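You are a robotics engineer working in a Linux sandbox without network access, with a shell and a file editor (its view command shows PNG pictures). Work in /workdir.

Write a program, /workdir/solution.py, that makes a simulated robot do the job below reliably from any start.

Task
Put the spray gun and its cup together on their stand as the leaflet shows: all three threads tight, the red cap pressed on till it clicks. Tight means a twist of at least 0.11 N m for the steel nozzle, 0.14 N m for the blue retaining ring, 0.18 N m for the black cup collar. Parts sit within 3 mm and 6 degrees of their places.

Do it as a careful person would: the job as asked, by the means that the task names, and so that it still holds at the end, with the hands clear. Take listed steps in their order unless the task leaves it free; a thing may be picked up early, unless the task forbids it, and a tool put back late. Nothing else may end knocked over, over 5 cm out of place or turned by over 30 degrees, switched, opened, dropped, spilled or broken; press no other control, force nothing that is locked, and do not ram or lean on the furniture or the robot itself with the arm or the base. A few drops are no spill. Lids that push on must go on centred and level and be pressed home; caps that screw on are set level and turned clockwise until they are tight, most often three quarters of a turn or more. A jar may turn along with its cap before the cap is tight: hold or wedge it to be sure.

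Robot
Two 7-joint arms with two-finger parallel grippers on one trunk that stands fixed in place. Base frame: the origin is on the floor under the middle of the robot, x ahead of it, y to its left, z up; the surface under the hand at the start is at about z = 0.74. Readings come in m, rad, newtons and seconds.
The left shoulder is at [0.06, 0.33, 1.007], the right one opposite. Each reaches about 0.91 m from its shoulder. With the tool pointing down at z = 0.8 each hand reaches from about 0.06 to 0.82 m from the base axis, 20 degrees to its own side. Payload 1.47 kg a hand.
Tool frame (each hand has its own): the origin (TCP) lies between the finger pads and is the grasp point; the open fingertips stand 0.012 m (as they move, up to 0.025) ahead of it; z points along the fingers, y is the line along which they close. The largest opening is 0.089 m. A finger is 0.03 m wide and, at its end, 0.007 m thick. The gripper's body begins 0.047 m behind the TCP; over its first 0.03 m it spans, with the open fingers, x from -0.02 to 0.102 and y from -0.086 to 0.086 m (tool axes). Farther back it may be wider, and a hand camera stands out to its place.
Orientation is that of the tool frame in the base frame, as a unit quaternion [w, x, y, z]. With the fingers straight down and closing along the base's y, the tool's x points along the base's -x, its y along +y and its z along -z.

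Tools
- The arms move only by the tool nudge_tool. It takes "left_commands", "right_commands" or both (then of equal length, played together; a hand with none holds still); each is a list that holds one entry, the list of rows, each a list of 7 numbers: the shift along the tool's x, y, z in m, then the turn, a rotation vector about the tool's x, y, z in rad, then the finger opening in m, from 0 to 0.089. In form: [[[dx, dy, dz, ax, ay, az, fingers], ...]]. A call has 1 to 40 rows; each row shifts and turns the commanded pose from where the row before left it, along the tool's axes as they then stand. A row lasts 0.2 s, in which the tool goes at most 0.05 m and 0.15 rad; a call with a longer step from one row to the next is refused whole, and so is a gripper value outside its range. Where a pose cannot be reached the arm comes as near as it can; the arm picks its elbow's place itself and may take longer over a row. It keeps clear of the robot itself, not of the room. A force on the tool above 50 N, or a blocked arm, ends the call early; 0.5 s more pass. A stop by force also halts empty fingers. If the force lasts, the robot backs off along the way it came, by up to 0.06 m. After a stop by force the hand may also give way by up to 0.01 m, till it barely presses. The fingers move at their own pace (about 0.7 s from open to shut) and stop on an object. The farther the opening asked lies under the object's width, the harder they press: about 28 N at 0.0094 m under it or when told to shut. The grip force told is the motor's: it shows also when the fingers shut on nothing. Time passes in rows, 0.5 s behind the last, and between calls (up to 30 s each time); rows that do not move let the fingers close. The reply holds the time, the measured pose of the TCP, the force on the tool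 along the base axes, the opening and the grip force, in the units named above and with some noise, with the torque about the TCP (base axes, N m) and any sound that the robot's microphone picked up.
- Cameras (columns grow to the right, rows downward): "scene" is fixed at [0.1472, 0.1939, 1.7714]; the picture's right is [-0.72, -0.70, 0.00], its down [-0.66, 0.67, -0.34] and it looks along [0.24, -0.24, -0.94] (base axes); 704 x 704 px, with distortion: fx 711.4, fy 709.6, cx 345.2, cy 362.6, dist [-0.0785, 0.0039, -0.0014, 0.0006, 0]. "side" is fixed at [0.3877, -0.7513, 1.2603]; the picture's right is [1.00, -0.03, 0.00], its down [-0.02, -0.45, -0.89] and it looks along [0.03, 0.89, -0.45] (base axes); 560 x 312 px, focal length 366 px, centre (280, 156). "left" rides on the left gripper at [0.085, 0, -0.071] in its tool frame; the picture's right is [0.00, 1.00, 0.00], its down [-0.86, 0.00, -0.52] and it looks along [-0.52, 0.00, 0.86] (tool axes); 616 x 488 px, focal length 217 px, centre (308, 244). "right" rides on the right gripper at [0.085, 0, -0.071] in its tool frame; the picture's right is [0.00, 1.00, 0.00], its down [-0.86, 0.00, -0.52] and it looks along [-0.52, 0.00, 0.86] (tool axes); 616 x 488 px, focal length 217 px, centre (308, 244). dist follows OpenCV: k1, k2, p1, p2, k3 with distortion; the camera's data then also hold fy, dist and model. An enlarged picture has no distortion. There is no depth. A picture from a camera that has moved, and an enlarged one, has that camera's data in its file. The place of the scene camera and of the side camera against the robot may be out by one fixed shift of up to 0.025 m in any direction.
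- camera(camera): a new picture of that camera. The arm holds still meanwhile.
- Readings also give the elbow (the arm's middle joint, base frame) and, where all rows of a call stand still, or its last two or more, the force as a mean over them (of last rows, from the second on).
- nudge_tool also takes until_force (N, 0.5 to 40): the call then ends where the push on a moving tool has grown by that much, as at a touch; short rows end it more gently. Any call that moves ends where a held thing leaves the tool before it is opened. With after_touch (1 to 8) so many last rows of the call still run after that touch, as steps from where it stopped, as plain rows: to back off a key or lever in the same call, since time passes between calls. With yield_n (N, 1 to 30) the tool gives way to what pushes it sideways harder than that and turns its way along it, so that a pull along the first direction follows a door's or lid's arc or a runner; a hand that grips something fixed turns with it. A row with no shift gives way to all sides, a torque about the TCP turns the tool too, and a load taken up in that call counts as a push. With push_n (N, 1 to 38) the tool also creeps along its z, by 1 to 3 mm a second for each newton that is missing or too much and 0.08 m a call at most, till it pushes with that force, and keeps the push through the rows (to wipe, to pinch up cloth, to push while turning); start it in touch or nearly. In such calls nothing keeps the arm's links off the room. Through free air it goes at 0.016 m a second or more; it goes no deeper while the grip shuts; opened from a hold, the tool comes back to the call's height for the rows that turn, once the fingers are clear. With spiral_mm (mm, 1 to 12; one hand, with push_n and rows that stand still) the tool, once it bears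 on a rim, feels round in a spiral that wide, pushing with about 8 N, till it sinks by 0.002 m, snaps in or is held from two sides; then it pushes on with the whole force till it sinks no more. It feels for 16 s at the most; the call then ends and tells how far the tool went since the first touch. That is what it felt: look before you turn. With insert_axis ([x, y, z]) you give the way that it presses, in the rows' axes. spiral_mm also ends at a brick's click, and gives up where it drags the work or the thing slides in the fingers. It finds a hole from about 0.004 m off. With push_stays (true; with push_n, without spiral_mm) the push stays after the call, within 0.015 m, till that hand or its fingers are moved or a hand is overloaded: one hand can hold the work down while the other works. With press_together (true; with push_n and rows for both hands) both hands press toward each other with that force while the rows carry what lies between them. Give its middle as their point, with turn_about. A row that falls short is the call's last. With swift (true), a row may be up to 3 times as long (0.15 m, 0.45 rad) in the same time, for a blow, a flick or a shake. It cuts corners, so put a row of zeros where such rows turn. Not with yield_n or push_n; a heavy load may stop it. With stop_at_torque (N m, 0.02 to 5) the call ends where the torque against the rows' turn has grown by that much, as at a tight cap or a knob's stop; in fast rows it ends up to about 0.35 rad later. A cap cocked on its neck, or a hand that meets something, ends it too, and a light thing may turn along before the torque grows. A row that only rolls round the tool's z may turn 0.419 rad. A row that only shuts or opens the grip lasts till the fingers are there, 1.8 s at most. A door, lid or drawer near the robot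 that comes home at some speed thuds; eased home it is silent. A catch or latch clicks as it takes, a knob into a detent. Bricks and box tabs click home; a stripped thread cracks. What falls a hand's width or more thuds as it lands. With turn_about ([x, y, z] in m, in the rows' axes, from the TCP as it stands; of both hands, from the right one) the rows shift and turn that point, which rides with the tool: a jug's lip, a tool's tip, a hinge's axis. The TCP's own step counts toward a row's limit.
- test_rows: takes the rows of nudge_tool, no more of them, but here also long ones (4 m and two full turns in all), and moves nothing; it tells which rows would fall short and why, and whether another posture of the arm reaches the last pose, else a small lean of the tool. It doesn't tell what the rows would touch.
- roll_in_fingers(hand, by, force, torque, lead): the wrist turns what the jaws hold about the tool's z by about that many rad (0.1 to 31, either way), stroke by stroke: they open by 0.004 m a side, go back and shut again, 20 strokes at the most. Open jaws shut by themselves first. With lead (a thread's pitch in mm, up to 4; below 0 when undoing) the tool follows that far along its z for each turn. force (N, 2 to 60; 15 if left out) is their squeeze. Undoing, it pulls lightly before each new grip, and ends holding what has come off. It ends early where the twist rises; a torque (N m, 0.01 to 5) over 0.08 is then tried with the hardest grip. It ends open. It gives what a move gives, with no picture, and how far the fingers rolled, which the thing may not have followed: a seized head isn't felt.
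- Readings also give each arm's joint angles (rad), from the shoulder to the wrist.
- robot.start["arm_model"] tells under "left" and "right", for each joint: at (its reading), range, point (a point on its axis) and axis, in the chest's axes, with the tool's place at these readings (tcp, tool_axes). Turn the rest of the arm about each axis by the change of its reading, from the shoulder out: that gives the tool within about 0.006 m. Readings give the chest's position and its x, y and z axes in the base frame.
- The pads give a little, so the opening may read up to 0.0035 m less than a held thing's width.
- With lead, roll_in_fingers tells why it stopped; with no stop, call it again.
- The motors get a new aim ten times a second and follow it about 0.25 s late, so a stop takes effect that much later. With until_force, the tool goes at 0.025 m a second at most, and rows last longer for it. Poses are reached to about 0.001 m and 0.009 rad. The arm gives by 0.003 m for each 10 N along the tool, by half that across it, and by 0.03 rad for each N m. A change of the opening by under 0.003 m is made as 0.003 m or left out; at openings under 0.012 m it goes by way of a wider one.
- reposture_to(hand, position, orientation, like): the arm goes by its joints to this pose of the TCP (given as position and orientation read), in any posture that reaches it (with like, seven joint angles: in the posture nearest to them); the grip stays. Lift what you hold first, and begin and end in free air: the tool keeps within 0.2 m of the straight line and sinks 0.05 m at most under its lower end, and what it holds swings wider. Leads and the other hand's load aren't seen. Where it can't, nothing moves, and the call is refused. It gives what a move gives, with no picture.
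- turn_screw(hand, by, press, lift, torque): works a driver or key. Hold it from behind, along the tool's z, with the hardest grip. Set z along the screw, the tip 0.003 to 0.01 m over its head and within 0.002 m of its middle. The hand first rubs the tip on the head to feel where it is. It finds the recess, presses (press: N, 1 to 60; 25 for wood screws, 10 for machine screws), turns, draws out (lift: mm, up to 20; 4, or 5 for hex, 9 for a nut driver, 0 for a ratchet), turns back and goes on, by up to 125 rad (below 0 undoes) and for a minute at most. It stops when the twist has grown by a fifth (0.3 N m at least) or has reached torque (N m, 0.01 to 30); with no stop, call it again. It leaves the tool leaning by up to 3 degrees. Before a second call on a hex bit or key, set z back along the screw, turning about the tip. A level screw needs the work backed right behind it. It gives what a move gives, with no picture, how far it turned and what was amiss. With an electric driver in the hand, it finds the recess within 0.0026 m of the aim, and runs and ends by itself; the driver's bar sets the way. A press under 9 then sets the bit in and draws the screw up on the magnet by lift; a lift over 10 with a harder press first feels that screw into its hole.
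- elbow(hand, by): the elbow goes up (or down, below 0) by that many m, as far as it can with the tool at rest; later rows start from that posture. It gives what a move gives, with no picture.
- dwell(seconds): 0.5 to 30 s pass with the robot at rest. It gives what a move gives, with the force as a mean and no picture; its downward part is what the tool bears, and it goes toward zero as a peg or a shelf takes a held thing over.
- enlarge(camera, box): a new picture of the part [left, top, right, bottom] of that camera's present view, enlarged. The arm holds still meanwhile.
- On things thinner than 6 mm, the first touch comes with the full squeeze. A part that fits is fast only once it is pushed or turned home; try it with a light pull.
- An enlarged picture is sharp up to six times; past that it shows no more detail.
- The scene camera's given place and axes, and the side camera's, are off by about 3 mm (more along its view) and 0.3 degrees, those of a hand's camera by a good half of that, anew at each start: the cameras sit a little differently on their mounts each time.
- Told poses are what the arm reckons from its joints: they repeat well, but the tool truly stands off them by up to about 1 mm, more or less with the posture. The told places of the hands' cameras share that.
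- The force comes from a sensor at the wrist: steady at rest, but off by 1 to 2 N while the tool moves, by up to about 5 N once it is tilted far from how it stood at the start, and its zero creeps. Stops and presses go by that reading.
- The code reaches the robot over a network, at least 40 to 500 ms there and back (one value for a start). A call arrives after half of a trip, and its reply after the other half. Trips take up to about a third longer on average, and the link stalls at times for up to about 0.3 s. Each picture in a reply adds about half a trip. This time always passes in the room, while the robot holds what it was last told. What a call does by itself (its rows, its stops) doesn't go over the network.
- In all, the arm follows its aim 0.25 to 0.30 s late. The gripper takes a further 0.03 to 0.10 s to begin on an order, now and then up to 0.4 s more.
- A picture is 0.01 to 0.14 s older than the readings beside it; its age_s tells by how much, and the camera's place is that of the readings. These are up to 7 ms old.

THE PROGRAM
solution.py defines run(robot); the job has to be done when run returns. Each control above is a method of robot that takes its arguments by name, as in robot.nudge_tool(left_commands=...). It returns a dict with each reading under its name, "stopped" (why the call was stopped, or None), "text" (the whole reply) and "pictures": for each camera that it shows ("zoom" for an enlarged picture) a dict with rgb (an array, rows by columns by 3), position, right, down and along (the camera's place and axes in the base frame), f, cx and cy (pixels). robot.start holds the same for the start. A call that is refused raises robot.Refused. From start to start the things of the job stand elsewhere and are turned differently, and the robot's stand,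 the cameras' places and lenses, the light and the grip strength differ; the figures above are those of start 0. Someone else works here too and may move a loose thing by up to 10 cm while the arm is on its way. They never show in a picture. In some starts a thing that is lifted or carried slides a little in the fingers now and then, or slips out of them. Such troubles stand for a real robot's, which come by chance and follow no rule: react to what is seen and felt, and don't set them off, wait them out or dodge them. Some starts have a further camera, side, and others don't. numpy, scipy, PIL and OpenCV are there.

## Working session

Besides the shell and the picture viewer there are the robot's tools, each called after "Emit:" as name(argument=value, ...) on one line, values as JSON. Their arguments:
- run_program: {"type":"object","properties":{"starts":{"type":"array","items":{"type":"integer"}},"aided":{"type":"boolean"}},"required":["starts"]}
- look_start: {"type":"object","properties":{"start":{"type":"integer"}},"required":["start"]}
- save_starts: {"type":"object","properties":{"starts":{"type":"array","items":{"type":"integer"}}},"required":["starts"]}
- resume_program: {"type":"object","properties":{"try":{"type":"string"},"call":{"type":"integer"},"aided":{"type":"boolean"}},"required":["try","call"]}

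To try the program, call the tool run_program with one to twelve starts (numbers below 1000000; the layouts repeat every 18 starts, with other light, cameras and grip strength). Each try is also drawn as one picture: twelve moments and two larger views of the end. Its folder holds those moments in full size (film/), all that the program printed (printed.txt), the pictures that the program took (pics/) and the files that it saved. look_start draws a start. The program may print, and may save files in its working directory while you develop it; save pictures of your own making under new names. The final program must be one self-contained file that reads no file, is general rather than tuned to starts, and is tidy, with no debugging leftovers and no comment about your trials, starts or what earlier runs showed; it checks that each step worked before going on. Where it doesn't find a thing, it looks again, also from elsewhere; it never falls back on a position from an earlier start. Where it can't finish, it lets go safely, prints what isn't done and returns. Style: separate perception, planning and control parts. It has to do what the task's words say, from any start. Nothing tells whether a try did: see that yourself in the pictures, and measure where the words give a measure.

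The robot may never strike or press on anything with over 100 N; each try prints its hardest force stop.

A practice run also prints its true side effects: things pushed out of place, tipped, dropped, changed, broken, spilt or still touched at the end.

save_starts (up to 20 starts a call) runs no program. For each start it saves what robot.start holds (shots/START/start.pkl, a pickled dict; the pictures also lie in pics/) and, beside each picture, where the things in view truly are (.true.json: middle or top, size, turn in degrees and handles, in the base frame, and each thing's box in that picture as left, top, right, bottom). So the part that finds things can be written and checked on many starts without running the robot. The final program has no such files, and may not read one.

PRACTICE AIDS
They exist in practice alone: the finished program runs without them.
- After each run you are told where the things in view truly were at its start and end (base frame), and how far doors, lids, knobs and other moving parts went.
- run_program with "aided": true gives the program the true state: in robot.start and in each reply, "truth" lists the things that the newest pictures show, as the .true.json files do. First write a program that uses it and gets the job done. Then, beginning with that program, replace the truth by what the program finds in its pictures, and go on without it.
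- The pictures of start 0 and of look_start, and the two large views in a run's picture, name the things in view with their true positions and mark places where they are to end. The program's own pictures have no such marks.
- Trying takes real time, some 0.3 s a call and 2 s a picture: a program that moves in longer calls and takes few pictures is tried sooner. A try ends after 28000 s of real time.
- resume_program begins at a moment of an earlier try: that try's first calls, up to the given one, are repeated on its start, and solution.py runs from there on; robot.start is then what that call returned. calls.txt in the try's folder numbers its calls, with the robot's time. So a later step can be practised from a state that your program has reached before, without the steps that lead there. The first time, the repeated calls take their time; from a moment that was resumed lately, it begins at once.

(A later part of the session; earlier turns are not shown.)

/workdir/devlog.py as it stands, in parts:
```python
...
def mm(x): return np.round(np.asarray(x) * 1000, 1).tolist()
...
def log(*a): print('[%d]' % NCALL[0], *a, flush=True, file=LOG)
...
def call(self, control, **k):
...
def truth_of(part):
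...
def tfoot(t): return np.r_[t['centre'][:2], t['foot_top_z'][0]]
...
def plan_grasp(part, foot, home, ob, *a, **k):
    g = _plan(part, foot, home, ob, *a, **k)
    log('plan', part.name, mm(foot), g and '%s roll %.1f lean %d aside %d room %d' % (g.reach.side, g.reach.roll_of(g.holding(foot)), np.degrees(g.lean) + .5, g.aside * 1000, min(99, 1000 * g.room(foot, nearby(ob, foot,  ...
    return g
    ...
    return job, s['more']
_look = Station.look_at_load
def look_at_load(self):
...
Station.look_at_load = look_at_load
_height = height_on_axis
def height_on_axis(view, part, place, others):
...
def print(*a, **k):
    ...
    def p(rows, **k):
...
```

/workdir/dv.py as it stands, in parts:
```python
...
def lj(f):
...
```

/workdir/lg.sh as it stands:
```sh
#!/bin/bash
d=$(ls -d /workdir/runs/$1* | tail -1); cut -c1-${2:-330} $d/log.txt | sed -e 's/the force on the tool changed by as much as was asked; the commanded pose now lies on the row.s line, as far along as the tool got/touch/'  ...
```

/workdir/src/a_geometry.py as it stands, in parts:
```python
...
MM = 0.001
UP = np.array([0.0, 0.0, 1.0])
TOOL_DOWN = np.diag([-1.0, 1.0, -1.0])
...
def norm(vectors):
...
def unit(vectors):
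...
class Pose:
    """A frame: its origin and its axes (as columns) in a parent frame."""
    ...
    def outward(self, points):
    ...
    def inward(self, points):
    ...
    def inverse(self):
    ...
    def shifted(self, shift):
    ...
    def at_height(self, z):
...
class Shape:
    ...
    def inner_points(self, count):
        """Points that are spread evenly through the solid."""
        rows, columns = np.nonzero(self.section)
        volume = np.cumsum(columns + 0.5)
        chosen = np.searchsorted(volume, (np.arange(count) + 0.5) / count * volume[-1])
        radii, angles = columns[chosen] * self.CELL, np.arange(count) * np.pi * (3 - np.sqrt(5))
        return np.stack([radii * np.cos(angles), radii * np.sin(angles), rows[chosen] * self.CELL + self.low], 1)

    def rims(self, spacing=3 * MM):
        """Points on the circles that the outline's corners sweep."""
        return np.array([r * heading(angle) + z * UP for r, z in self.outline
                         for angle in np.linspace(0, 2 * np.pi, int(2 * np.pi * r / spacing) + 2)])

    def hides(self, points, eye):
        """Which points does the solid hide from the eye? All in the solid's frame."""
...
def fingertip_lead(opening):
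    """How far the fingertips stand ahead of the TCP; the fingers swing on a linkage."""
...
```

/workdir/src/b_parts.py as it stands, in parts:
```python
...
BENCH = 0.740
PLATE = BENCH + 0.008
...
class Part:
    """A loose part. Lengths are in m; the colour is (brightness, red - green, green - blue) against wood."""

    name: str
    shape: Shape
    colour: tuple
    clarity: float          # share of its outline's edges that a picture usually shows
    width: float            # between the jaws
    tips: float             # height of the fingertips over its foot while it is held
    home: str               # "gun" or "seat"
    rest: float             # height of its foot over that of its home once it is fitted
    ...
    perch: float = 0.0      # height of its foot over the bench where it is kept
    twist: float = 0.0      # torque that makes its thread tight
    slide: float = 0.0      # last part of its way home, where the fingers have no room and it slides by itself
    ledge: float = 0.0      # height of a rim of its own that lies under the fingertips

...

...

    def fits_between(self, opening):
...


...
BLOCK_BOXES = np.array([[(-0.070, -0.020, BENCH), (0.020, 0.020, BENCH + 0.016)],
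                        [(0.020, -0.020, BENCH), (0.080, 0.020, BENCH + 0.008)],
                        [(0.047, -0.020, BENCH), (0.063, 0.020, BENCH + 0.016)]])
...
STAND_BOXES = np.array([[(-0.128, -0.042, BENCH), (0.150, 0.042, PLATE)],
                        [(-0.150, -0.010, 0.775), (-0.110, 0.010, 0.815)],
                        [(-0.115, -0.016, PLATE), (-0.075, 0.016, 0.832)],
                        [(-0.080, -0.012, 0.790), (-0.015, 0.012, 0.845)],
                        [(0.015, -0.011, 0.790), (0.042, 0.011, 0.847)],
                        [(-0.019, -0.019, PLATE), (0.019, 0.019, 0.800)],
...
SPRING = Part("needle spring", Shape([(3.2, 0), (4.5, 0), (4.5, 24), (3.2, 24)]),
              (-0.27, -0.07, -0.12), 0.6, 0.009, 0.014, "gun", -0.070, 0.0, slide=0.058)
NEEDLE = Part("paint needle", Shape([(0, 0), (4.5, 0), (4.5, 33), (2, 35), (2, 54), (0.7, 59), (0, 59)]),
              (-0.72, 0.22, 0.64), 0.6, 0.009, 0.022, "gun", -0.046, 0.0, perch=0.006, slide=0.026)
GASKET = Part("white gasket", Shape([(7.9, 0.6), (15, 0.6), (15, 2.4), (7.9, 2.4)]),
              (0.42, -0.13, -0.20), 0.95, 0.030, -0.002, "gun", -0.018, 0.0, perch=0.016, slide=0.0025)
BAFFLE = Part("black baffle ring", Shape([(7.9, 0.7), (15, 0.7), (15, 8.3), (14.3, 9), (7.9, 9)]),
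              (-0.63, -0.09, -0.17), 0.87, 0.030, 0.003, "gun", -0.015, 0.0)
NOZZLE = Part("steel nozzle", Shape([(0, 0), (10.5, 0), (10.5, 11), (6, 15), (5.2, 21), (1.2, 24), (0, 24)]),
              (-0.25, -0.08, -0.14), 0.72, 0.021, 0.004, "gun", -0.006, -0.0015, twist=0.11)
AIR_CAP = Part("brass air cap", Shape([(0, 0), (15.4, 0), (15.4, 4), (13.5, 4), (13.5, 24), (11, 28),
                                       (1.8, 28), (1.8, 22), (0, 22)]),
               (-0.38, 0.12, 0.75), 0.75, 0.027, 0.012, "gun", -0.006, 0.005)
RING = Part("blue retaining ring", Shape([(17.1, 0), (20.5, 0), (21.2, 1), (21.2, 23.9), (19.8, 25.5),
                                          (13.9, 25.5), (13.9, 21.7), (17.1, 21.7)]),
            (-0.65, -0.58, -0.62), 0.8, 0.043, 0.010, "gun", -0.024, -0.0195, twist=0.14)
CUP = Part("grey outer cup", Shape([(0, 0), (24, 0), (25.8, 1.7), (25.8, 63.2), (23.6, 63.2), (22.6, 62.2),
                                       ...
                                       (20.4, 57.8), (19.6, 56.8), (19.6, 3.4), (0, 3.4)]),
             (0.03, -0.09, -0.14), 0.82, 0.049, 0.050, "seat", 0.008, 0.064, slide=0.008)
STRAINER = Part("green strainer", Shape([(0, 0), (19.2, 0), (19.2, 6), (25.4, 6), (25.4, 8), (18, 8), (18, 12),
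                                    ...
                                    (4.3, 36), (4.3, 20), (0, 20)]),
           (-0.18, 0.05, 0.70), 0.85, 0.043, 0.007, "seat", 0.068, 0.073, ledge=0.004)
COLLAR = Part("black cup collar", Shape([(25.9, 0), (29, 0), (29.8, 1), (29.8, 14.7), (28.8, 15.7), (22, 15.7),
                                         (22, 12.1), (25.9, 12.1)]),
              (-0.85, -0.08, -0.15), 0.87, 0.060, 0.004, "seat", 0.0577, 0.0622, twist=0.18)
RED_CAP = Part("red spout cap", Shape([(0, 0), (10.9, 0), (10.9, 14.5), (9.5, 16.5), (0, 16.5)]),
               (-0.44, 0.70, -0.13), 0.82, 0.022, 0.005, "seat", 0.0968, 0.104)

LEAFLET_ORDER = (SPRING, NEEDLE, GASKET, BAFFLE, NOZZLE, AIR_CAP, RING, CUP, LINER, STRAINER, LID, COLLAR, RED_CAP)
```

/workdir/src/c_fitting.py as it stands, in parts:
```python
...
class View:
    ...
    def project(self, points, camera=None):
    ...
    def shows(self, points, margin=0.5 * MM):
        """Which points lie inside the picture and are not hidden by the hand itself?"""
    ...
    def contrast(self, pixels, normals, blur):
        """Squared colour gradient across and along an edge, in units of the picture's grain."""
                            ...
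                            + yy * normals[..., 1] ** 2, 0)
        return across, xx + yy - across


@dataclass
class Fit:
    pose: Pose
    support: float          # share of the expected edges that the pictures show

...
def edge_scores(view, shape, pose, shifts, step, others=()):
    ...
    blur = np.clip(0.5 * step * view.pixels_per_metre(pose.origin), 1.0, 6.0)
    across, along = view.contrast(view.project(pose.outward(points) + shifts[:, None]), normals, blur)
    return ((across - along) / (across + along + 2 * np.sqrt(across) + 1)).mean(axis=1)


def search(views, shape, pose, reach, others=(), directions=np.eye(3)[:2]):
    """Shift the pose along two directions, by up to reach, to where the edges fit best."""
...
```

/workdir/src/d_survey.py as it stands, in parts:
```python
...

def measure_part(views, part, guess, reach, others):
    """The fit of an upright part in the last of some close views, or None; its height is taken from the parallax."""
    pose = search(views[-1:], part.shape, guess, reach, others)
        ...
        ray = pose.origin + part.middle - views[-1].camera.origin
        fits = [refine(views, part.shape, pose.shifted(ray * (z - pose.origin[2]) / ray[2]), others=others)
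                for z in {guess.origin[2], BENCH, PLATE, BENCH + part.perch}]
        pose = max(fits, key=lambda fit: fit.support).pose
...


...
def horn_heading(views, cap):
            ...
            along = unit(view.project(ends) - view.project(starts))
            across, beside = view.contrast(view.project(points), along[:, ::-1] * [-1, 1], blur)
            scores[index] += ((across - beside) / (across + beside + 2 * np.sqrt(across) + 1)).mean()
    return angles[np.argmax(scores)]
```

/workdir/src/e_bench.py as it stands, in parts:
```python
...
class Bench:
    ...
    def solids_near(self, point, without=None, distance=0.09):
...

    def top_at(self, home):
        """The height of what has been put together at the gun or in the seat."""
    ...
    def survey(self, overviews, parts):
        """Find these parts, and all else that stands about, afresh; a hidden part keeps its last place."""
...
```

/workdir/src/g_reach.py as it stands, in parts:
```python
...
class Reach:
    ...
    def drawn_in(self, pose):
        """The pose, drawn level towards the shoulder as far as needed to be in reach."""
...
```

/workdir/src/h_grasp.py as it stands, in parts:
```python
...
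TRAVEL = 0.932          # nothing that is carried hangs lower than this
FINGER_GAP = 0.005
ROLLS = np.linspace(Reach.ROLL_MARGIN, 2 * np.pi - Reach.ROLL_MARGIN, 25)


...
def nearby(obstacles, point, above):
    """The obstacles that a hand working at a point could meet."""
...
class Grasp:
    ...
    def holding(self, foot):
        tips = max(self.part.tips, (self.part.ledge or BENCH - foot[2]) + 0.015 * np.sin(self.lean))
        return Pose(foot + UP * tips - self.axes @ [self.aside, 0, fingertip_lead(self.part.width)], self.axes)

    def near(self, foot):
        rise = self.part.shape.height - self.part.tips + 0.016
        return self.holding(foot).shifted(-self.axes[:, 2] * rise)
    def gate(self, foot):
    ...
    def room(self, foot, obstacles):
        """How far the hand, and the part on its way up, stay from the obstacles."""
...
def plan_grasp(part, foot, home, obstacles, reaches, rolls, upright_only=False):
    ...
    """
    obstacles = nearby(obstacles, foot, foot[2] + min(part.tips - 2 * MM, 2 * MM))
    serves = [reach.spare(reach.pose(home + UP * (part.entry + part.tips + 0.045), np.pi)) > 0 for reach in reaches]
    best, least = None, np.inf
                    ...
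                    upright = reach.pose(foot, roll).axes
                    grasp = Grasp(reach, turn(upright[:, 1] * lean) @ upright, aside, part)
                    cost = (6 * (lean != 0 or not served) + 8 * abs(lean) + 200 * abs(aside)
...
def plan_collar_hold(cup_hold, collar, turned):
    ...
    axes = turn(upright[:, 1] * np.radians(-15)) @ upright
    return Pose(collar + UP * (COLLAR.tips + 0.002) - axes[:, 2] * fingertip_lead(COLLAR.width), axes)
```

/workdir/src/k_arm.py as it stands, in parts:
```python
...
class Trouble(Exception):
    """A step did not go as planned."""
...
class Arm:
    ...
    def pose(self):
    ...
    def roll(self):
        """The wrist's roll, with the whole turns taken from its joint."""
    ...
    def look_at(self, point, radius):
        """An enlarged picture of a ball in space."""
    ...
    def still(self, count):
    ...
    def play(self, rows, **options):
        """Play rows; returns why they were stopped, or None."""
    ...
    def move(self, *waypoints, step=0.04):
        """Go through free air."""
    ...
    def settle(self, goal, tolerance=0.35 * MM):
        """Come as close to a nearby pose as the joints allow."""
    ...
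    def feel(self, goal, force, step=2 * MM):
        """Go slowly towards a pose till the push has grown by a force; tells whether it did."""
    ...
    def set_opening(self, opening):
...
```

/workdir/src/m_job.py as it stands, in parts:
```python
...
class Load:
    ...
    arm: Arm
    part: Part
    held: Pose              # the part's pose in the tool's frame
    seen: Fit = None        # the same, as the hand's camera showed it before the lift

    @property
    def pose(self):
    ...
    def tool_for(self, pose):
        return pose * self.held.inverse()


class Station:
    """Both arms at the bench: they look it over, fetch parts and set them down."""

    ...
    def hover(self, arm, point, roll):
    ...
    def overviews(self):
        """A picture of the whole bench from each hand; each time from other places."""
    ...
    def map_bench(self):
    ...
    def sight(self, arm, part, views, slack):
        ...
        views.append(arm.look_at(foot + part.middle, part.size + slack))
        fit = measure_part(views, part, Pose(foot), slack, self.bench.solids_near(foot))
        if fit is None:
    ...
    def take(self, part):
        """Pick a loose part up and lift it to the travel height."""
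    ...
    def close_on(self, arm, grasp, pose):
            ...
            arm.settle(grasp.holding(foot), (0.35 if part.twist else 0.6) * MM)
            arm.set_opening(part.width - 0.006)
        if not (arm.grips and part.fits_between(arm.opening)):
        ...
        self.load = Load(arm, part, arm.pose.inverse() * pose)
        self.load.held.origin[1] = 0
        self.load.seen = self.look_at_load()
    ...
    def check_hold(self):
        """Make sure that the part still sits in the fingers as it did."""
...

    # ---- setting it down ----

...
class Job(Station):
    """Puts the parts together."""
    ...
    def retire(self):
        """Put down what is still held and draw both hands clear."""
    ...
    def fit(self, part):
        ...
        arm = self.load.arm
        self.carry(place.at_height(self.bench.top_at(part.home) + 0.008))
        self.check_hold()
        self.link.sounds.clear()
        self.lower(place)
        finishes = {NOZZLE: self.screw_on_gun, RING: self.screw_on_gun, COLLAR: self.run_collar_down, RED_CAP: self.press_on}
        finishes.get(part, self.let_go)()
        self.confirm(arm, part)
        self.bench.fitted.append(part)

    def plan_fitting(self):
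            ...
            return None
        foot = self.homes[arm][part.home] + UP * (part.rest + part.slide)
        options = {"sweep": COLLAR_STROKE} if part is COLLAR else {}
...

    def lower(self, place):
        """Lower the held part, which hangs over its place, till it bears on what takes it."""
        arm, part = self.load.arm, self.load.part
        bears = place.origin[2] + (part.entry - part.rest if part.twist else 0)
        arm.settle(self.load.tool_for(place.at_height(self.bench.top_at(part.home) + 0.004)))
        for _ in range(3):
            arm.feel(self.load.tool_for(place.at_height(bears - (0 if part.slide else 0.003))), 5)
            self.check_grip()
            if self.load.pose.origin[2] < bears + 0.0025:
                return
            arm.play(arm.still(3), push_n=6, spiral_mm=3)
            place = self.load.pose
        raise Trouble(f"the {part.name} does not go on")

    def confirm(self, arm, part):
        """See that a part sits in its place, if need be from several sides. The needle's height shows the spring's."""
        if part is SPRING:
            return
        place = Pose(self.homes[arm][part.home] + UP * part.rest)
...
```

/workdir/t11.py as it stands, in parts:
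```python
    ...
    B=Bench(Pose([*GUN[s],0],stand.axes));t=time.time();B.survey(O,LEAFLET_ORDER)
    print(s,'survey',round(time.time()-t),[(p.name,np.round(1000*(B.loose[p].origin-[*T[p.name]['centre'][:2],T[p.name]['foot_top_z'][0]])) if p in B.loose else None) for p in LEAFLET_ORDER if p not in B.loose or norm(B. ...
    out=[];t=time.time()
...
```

View /workdir/runs/025_start3/film.png

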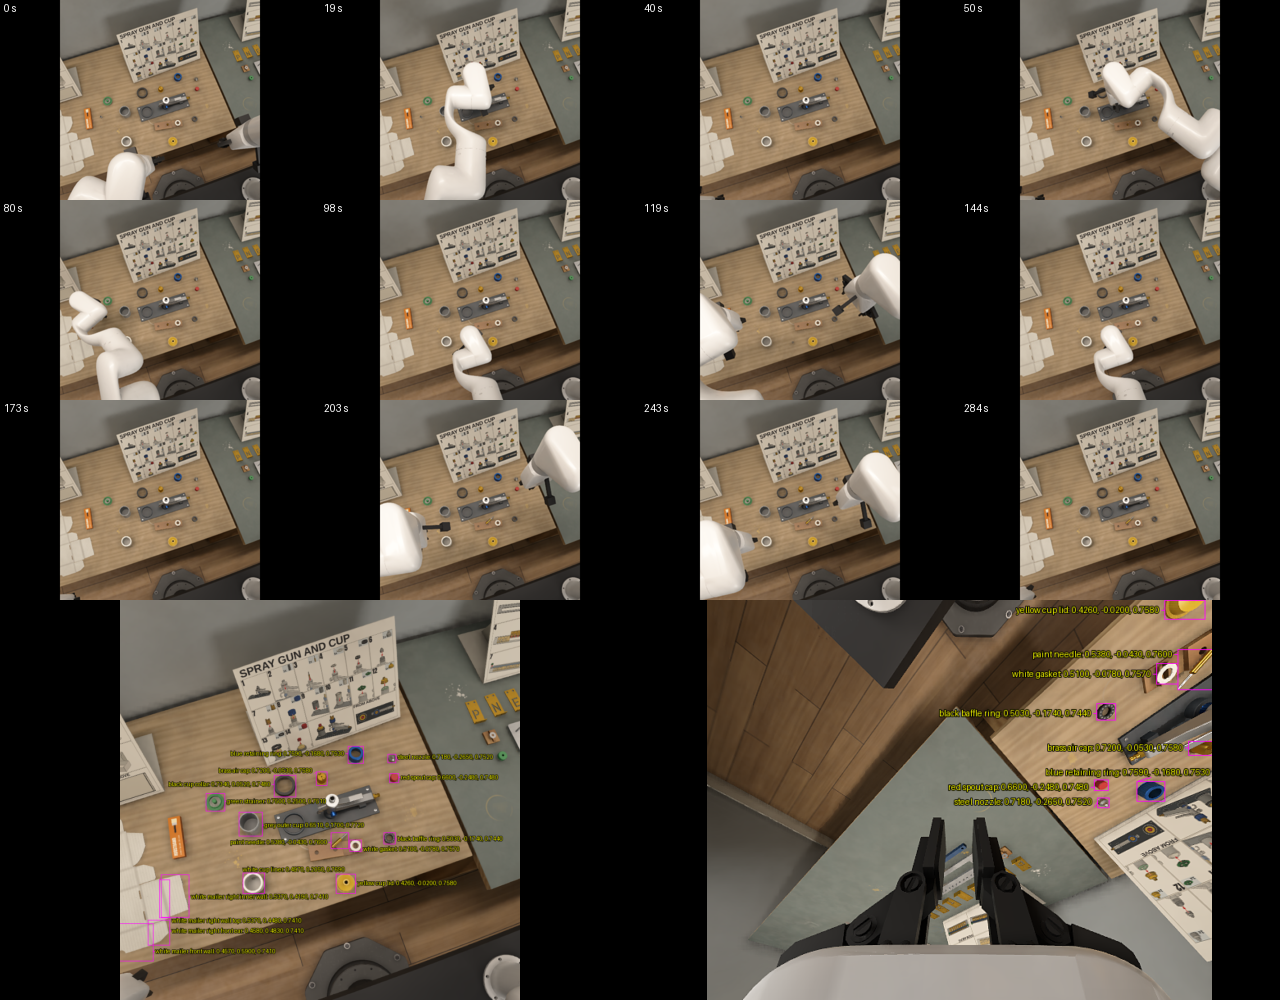

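```bash
cd /workdir; python3 mont.py a 6 310 runs/025_start3/v050.jpg runs/025_start3/v053.jpg runs/025_start0/v053.jpg runs/025_start0/v056.jpg runs/025_start11/v086.jpg runs/025_start11/v089.jpg runs/025_start11/v208.jpg runs/025_start11/v211.jpg runs/025_start11/v283.jpg runs/025_start11/v286.jpg runs/025_start11/v337.jpg runs/025_start11/v340.jpg runs/025_start11/v104.jpg runs/025_start11/v107.jpg runs/025_start11/v395.jpg runs/025_start11/v398.jpg runs/025_start11/v145.jpg runs/025_start11/v148.jpg
```

```text
(no output)
```

View /workdir/pics/a.png

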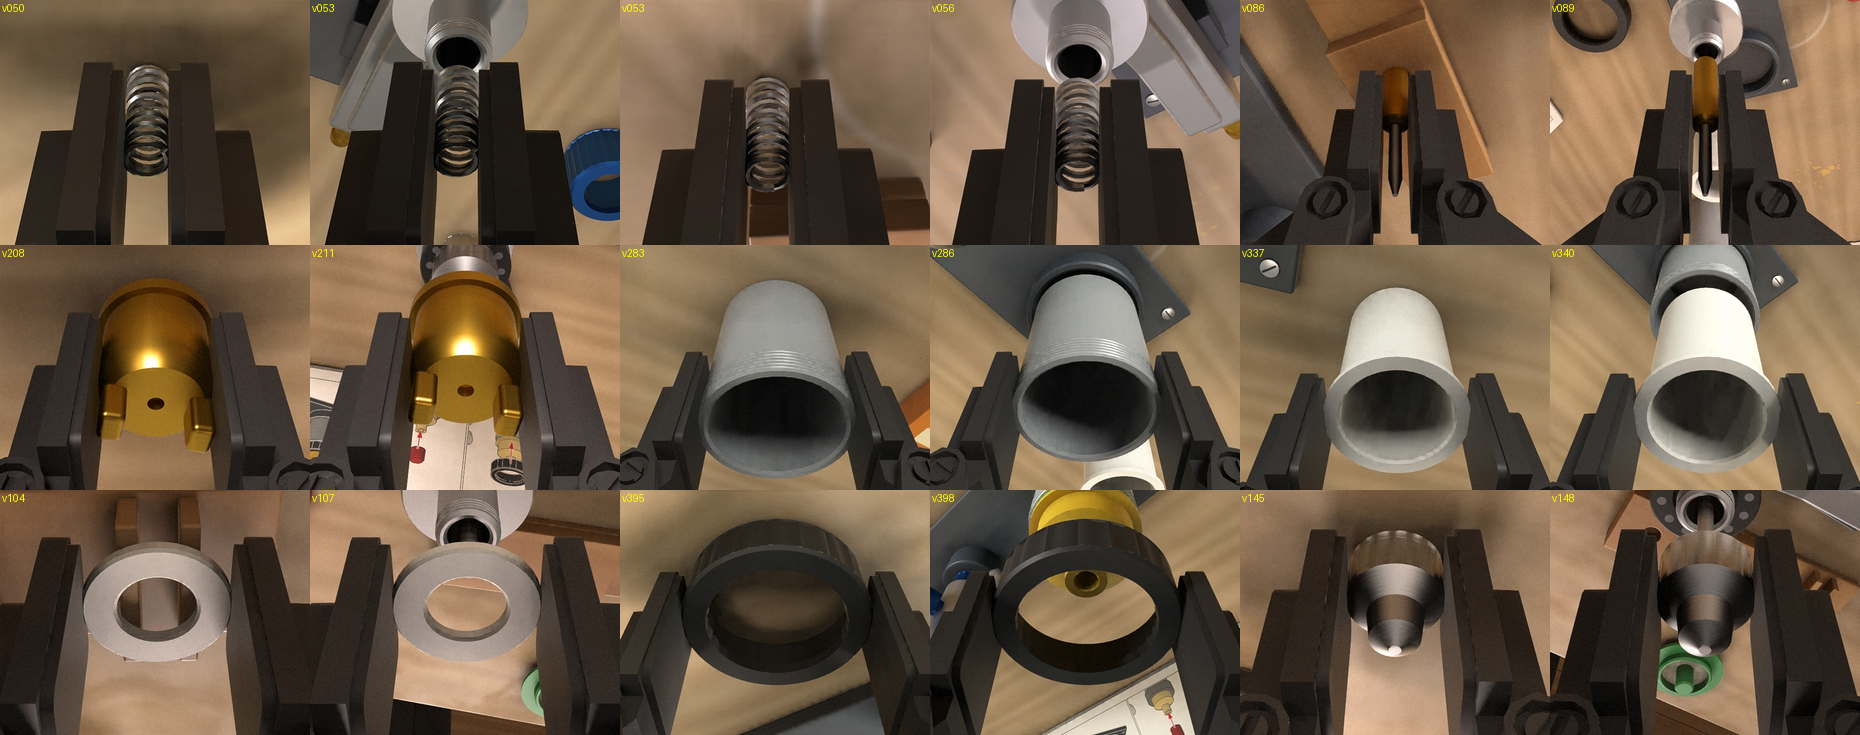

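```bash
cd /workdir; python3 - <<'E'
def sub(f,a,b):
    s=open(f).read(); assert s.count(a)==1,(f,a,s.count(a)); open(f,'w').write(s.replace(a,b))
sub('src/a_geometry.py','''    def rims(self, spacing=3 * MM):''','''    def skin(self, count):
        """Points that are spread evenly over the surface."""
        profile = np.linspace(self.outline, np.roll(self.outline, -1, axis=0), 200, axis=1)
        area = np.cumsum(profile[..., 0] * norm(profile[:, -1:] - profile[:, :1]))
        radii, heights = profile.reshape(-1, 2)[np.searchsorted(area, (np.arange(count) + 0.5) / count * area[-1])].T
        angles = np.arange(count) * GOLDEN_ANGLE
        return np.stack([radii * np.cos(angles), radii * np.sin(angles), heights], 1)

    def rims(self, spacing=3 * MM):''')
sub('src/a_geometry.py','np.arange(count) * np.pi * (3 - np.sqrt(5))','np.arange(count) * GOLDEN_ANGLE')
sub('src/a_geometry.py','''UP = np.array''','''GOLDEN_ANGLE = np.pi * (3 - np.sqrt(5))
UP = np.array''')
C='src/c_fitting.py'
sub(C,'''        return across, xx + yy - across
''','''        return across, xx + yy - across

    def edge_score(self, pixels, normals, blur):
        """Near 1 on a clear edge with this normal, near -1 on one that crosses it."""
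        across, along = self.contrast(pixels, normals, blur)
        return (across - along) / (across + along + 2 * np.sqrt(across) + 1)
''')
sub(C,'''    across, along = view.contrast(view.project(pose.outward(points) + shifts[:, None]), normals, blur)
    return ((across - along) / (across + along + 2 * np.sqrt(across) + 1)).mean(axis=1)
''','''    return view.edge_score(view.project(pose.outward(points) + shifts[:, None]), normals, blur).mean(axis=1)
''')
sub('src/d_survey.py','''            across, beside = view.contrast(view.project(points), along[:, ::-1] * [-1, 1], blur)
            scores[index] += ((across - beside) / (across + beside + 2 * np.sqrt(across) + 1)).mean()
''','''            scores[index] += view.edge_score(view.project(points), along[:, ::-1] * [-1, 1], blur).mean()
''')
open(C,'a').write('''

class Marks:
    """The edges that a hand's camera shows on a part just gripped; they tell later how far it has slid."""

    BLUR = 1.5

    def __init__(self, view, shape, pose):
        skin = shape.skin(12000)
        points = pose.outward(skin[~shape.hides(skin, pose.inward(view.camera.origin))])
        points = points[view.shows(points, margin=-MM)]
        angles = np.radians(np.arange(35, 146, 10))
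        normals = np.stack([np.cos(angles), np.sin(angles)], 1)
        scores = view.edge_score(view.project(points)[:, None], normals, self.BLUR)
        best = np.argsort(-scores.max(axis=1))[:len(points) // 10]
        self.points, self.normals = view.tool.inward(points[best]), normals[scores[best].argmax(axis=1)]
        self.score = scores[best].max(axis=1).mean()

    def slide(self, view):
        """How far down the marks have gone, and how well they match there."""
        slides = np.arange(-2, 20, 0.25) * MM
        pixels = view.project(view.tool.outward(self.points) - slides[:, None, None] * UP)
        scores = view.edge_score(pixels, self.normals, self.BLUR).mean(axis=1)
        return slides[np.argmax(scores)], scores.max() / self.score
''')
E
cat > t16.py <<'E'
from dv import *
import re,time
N={p.name:p for p in LEAFLET_ORDER}
for d in sys.argv[1:]:
    out=[];prev=None
    for l in open(d+'/log.txt'):
        m=re.search(r'in hand (.*) (v\d+) w',l)
        if not m: continue
        part=N[m[1]];v=lj(d+'/'+m[2]);T=[t for t in pickle.load(open(d+'/'+m[2]+'.pkl','rb'))['truth'] if t['name']==part.name][0]
        foot=np.r_[T['centre'][:2],T['foot_top_z'][0]]
        if foot[2]<0.76:
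            t=time.time();M=Marks(v,part.shape,Pose(foot));z0=v.tool.inward(foot)[2];dt=time.time()-t
        else:
            s,q=M.slide(v)
            sc=v.edge_score(v.project(v.tool.outward(M.points)-np.arange(-2,20,.25)[:,None,None]*MM*UP),M.normals,1.5).mean(1)/M.score
            far=np.abs(np.arange(-2,20,.25)*MM-s)>2*MM
            out.append('%s %.1f(%.1f) q%.2f/%.2f'%(part.name.split()[-1],s*1000,(v.tool.inward(foot)[2]-z0)*1000,q,sc[far].max()))
    print(d,round(dt,2),' | '.join(out))
E
python3 t16.py runs/025_start*
```

```text
runs/025_start0 0.1 spring -0.2(0.2) q0.87/0.47 | spring 0.2(-0.0) q0.84/0.51 | needle 0.0(0.3) q0.51/0.31 | gasket -0.2(0.2) q0.62/0.19 | ring 0.2(0.1) q0.79/0.22 | nozzle 0.0(-0.4) q0.67/0.07 | cap -0.5(0.4) q0.62/0.35 | ring 0.2(0.1) q0.65/0.18 | cup -0.2(-0.5) q0.86/0.51 | liner 0.2(0.4) q0.97/0.58 | strainer -0.2(0.4) q0.87/0.37 | lid 0.0(-0.1) q0.80/0.35 | collar 0.5(0.5) q0.76/0.28 | cap -1.0(-0.5) q0.81/0.24
runs/025_start11 0.11 spring 0.0(-0.0) q0.90/0.57 | needle 0.0(-0.4) q0.51/0.40 | gasket 0.0(-0.3) q0.75/0.19 | ring -0.2(0.1) q0.75/0.05 | nozzle 0.5(-0.2) q0.41/0.05 | cap 1.8(1.7) q0.65/0.27 | cap 4.0(4.3) q0.75/0.28 | cap -0.2(0.1) q0.87/0.26 | ring 0.0(0.6) q0.87/0.17 | cup 7.5(7.5) q0.68/0.46 | cup -0.5(-0.8) q0.77/0.40 | liner 0.0(-0.0) q0.88/0.59 | strainer 0.5(0.5) q0.84/0.45 | lid 0.0(-0.4) q0.99/0.37 | collar 0.2(0.3) q0.83/0.21 | cap 0.0(-0.3) q0.80/0.37
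runs/025_start3 0.15 spring 0.0(0.2) q0.83/0.45 | spring -0.5(-0.5) q0.90/0.50
runs/025_start6 0.1 spring -0.2(0.3) q0.83/0.56 | needle 0.0(0.3) q0.55/0.22 | gasket 0.0(0.3) q0.85/0.12 | ring 0.0(0.2) q0.93/0.08 | nozzle 0.0(-0.5) q0.88/0.15 | cap 0.2(0.8) q0.88/0.22 | ring -0.2(0.1) q0.72/0.08 | cup -0.2(0.7) q0.87/0.43 | liner 0.2(0.1) q0.90/0.41 | strainer 0.0(-0.0) q0.85/0.31 | lid 0.0(-0.0) q0.80/0.27 | collar 0.2(0.6) q0.75/0.18 | cap 0.0(-0.6) q0.80/0.12
```

```bash
cd /workdir; python3 - <<'E'
def sub(f,a,b):
    s=open(f).read(); assert s.count(a)==1,(f,a,s.count(a)); open(f,'w').write(s.replace(a,b))
P='src/b_parts.py'
sub(P,'''    slide: float = 0.0      # last part of its way home, where the fingers have no room and it slides by itself
''','''    room: float = -1.0      # height over its home down to which the fingertips have room; it slides on by itself
''')
sub(P,'0.009, 0.014, "gun", -0.070, 0.0, slide=0.058)','0.009, 0.010, "gun", -0.070, 0.0, room=0.0015)')
sub(P,'0.009, 0.022, "gun", -0.046, 0.0, perch=0.006, slide=0.026)','0.009, 0.015, "gun", -0.046, 0.0, perch=0.006, room=0.0015)')
sub(P,'0.030, -0.002, "gun", -0.018, 0.0, perch=0.016, slide=0.0025)','0.030, -0.004, "gun", -0.018, 0.0, perch=0.016, room=-0.0175)')
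sub(P,'0.030, 0.003, "gun"','0.030, 0.002, "gun"')
sub(P,'0.021, 0.004, "gun"','0.021, 0.003, "gun"')
sub(P,'0.027, 0.012, "gun", -0.006, 0.005)','0.027, 0.007, "gun", -0.006, 0.005, ledge=0.0045)')
sub(P,'0.043, 0.010, "gun"','0.043, 0.005, "gun"')
sub(P,'0.049, 0.050, "seat", 0.008, 0.064, slide=0.008)','0.049, 0.044, "seat", 0.008, 0.064, room=0.066)')
sub(P,'0.043, 0.007, "seat"','0.043, 0.0055, "seat"')
sub(P,'0.060, 0.004, "seat"','0.060, 0.003, "seat"')
sub(P,'0.022, 0.005, "seat"','0.022, 0.003, "seat"')
G='src/h_grasp.py'
sub(G,'''    part: Part

    @property
    def lean''','''    part: Part
    tips: float             # height of the fingertips over the part's foot

    @property
    def lean''')
sub(G,'''        tips = max(self.part.tips, (self.part.ledge or BENCH - foot[2]) + 0.015 * np.sin(self.lean))
        return''','''        tips = max(self.tips, min(self.tips, self.part.ledge) + 0.015 * np.sin(self.lean))
        return''')
sub(G,"rise = self.part.shape.height - self.part.tips + 0.016","rise = self.part.shape.height - self.tips + 0.016")
sub(G,'''    obstacles = nearby(obstacles, foot, foot[2] + min(part.tips - 2 * MM, 2 * MM))
''','''    perched = part.perch > 0 and abs(foot[2] - BENCH - part.perch) < MM
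    tips = part.tips if perched else max(part.tips, 0)
    obstacles = nearby(obstacles, foot, foot[2] + (tips - 2 * MM if tips < 0 else 2 * MM))
''')
sub(G,"@ upright, aside, part)","@ upright, aside, part, tips)")
sub(G,"COLLAR.tips + 0.002","COLLAR.tips + 0.003")
D='src/d_survey.py'
sub(D,'def measure_part(views, part, guess, reach, others):','def measure_part(views, part, guess, reach, heights, others):')
sub(D,'its height is taken from the parallax.','the parallax picks one of the heights.')
sub(D,'''others=others)
                for z in {guess.origin[2], BENCH, PLATE, BENCH + part.perch}]''','''others=others) for z in heights]''')
sub('src/e_bench.py','''    def top_at(self, home):''','''    def surface_at(self, point):
        """The height of the bench, the stand's plate or the parts block at a point."""
        tops = [high[2] for frame, boxes in ((self.stand, STAND_BOXES[:1]), (self.block, BLOCK_BOXES)) if frame
                for low, high in boxes if ((low < frame.inward(point)) & (frame.inward(point) < high))[:2].all()]
        return max(tops, default=BENCH)

    def top_at(self, home):''')
J='src/m_job.py'
sub(J,'''    held: Pose              # the part's pose in the tool's frame
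    seen: Fit = None        # the same, as the hand's camera showed it before the lift

''','''    gripped: Pose           # the part's pose in the tool's frame as the fingers closed
    marks: Marks = None
    slide: float = 0.0

    @property
    def held(self):
        return self.gripped * Pose(-UP * self.slide)

    @property
    def tips(self):
        return -self.held.inward([0, 0, fingertip_lead(self.part.width)])[2] * -1

''')
sub(J,"        return -self.held.inward([0, 0, fingertip_lead(self.part.width)])[2] * -1\n","        return self.held.inward([0, 0, fingertip_lead(self.part.width)])[2]\n")
sub(J,'''        return pose * self.held.inverse()
''','''        return pose * self.held.inverse()

    def look(self):
        return self.arm.look_at(self.pose.outward(self.part.middle), self.part.size + 0.008)
''')
sub(J,'''        fit = measure_part(views, part, Pose(foot), slack, self.bench.solids_near(foot))''','''        heights = set(np.round([foot[2], BENCH, BENCH + part.perch, self.bench.surface_at(foot)], 4))
        fit = measure_part(views, part, Pose(foot), slack, heights, self.bench.solids_near(foot))''')
s=open(J).read()
a=s.index('        self.load.held.origin[1] = 0'); b=s.index('    # ---- setting it down')
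s=s[:a]+'''        self.load.gripped.origin[1] = 0
        self.load.marks = Marks(self.load.look(), part.shape, self.load.pose)

    def check_grip(self):
        if not (self.load.arm.grips and self.load.part.fits_between(self.load.arm.opening)):
            raise Trouble(f"the {self.load.part.name} has slipped")

    def follow_slide(self):
        """See how far the held part has slid down in the fingers."""
        self.check_grip()
        slide, match = self.load.marks.slide(self.load.look())
        if match < 0.22:
            raise Trouble(f"the {self.load.part.name} has turned in the fingers")
        self.load.slide = slide if abs(slide) > 0.8 * MM else 0.0

    def regrip(self):
        """Take a part that has slid, and that now bears on something, at the usual height again."""
        arm, part = self.load.arm, self.load.part
        if self.load.slide > 1.5 * MM:
            arm.set_opening(part.width + 2 * FINGER_GAP)
            arm.settle(arm.pose.shifted(-UP * self.load.slide))
            arm.set_opening(part.width - SQUEEZE)
            self.load.slide = 0.0

'''+s[b:]
s=s.replace("part.width - 0.006","part.width - SQUEEZE")
s=s.replace('''+ 0.008))
        self.check_hold()
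''','''+ 0.010))
        self.follow_slide()
''')
s=s.replace('''        finishes = {NOZZLE: self.screw_on_gun, RING: self.screw_on_gun, COLLAR: self.run_collar_down, RED_CAP: self.press_on}
''','''        finishes = {NOZZLE: self.screw_on_gun, RING: self.screw_on_gun, COLLAR: self.run_collar_down, RED_CAP: self.press_on}
        if part in finishes:
            self.regrip()
''')
s=s.replace("UP * (part.rest + part.slide)","UP * max(part.rest, part.room - self.load.tips)")
a=s.index('    def lower('); b=s.index('    def confirm(')
s=s[:a]+'''    def lower(self, place):
        """Lower the held part, which hangs over its place, till it bears on what takes it or the fingers have no room."""
        load, arm, part = self.load, self.load.arm, self.load.part
        home = self.homes[arm][part.home][2]
        bears = home + (part.entry if part.twist else part.rest)
        arm.settle(load.tool_for(place.at_height(self.bench.top_at(part.home) + 0.004)))
        for _ in range(3):
            lowest = home + part.room - load.tips
            if arm.feel(load.tool_for(place.at_height(max(bears - 0.003, lowest))), 5):
                self.follow_slide()
            self.check_grip()
            if load.pose.origin[2] < max(bears, lowest) + 0.0025:
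                return
            arm.play(arm.still(3), push_n=6, spiral_mm=3)
            place = load.pose
        raise Trouble(f"the {part.name} does not go on")

'''+s[b:]
open(J,'w').write(s)
sub(G,"FINGER_GAP = 0.005\n","FINGER_GAP = 0.005\nSQUEEZE = 0.006         # by which the fingers are asked to close on a part\n")
sub('src/c_fitting.py','slides = np.arange(-2, 20, 0.25) * MM','slides = np.arange(-5, 22, 0.25) * MM')
L='devlog.py'
s=open(L).read()
a=s.index('_look = Station.look_at_load'); b=s.index('_height = ')
s=s[:a]+'''_slide = Marks.slide
def slide(self, view):
    r = _slide(self, view); L = JOB[0].load; t = truth_of(L.part)
    log('  in hand', L.part.name, view.name, 'w', L.arm.opening, 'slide %.1f match %.2f' % (r[0] * 1000, r[1]), 'true', t and (mm(L.arm.pose.inward(tfoot(t)) - L.gripped.origin), t['tilt']))
    return r
Marks.slide = slide
JOB = [None]; _init = Job.__init__
def init(self, robot):
    JOB[0] = self; _init(self, robot)
Job.__init__ = init
'''+s[b:]
s=s.replace("nearby(ob, foot, foot[2] + min(part.tips - .002, .002))","nearby(ob, foot, foot[2] + (g.tips - .002 if g.tips < 0 else .002))")
open(L,'w').write(s)
E
cat > ex10.py <<'E'

def run(robot):
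    job = Job(robot); job.map_bench()
    rng = np.random.default_rng(int(robot.start['left_position'][0] * 1e5))
    for part in LEAFLET_ORDER:
        try:
            foot = job.bench.loose[part].origin.copy()
            job.take(part); arm = job.load.arm; gate = arm.pose
            over = arm.reach.drawn_in(Pose([*job.bench.home(part.home)[:2], gate.origin[2]], gate.axes))
            arm.move(over); job.follow_slide()
            if rng.random() < 0.6: arm.move(gate, gate.shifted(-UP * rng.uniform(0.04, 0.14)))
            else: arm.move(gate.shifted(rng.uniform(0.1, 0.6) * (over.origin - gate.origin)))
            job.follow_slide(); at = job.load.pose.origin
            arm.set_opening(part.width + 0.006); job.load = None
        except (Trouble, KeyError) as t:
            print('NATURAL', part.name, t)
            if not job.load:
                job.survey(); continue
            arm = job.load.arm; at = job.load.pose.origin; log('  at', mm(at), 'from', mm(foot)); arm.set_opening(0.08); job.load = None
        job.link.call('dwell', seconds=1.0); arm.asked_opening = 0.05
        job.hover(arm, at, arm.roll); job.link.call('camera', camera=arm.side); t = truth_of(part)
        if not t: job.link.call('camera', camera='scene'); t = truth_of(part)
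        log('DROP', part.name, 'from', mm(at), '->', t and (mm(t['centre']), 'tilt', t['tilt'], 'foot', t['foot_top_z'][0], 'went %d' % (1000 * norm((t['centre'] - at)[:2]))))
        if t and t['tilt'] > 8 and t['centre'][2] > 0.7:
            try:
                c = np.array(t['centre']); r = np.clip(arm.roll, 1.0, 5.2)
                for roll in (r, r + (1.5 if r < 3.1 else -1.5)):
                    job.hover(arm, c, roll); log('  look', arm.look_at(c, part.size + 0.03).name)
            except Trouble as e: log(e)
        if t: job.bench.sheets.append(np.array(t['centre']) + part.size * unit(rng.normal(size=(200, 3))) * [1, 1, .7])
    log('overviews'); job.overviews(); job.retire()
E
./build.sh devlog.py ex10.py
```

```text
1769 solution.py
```

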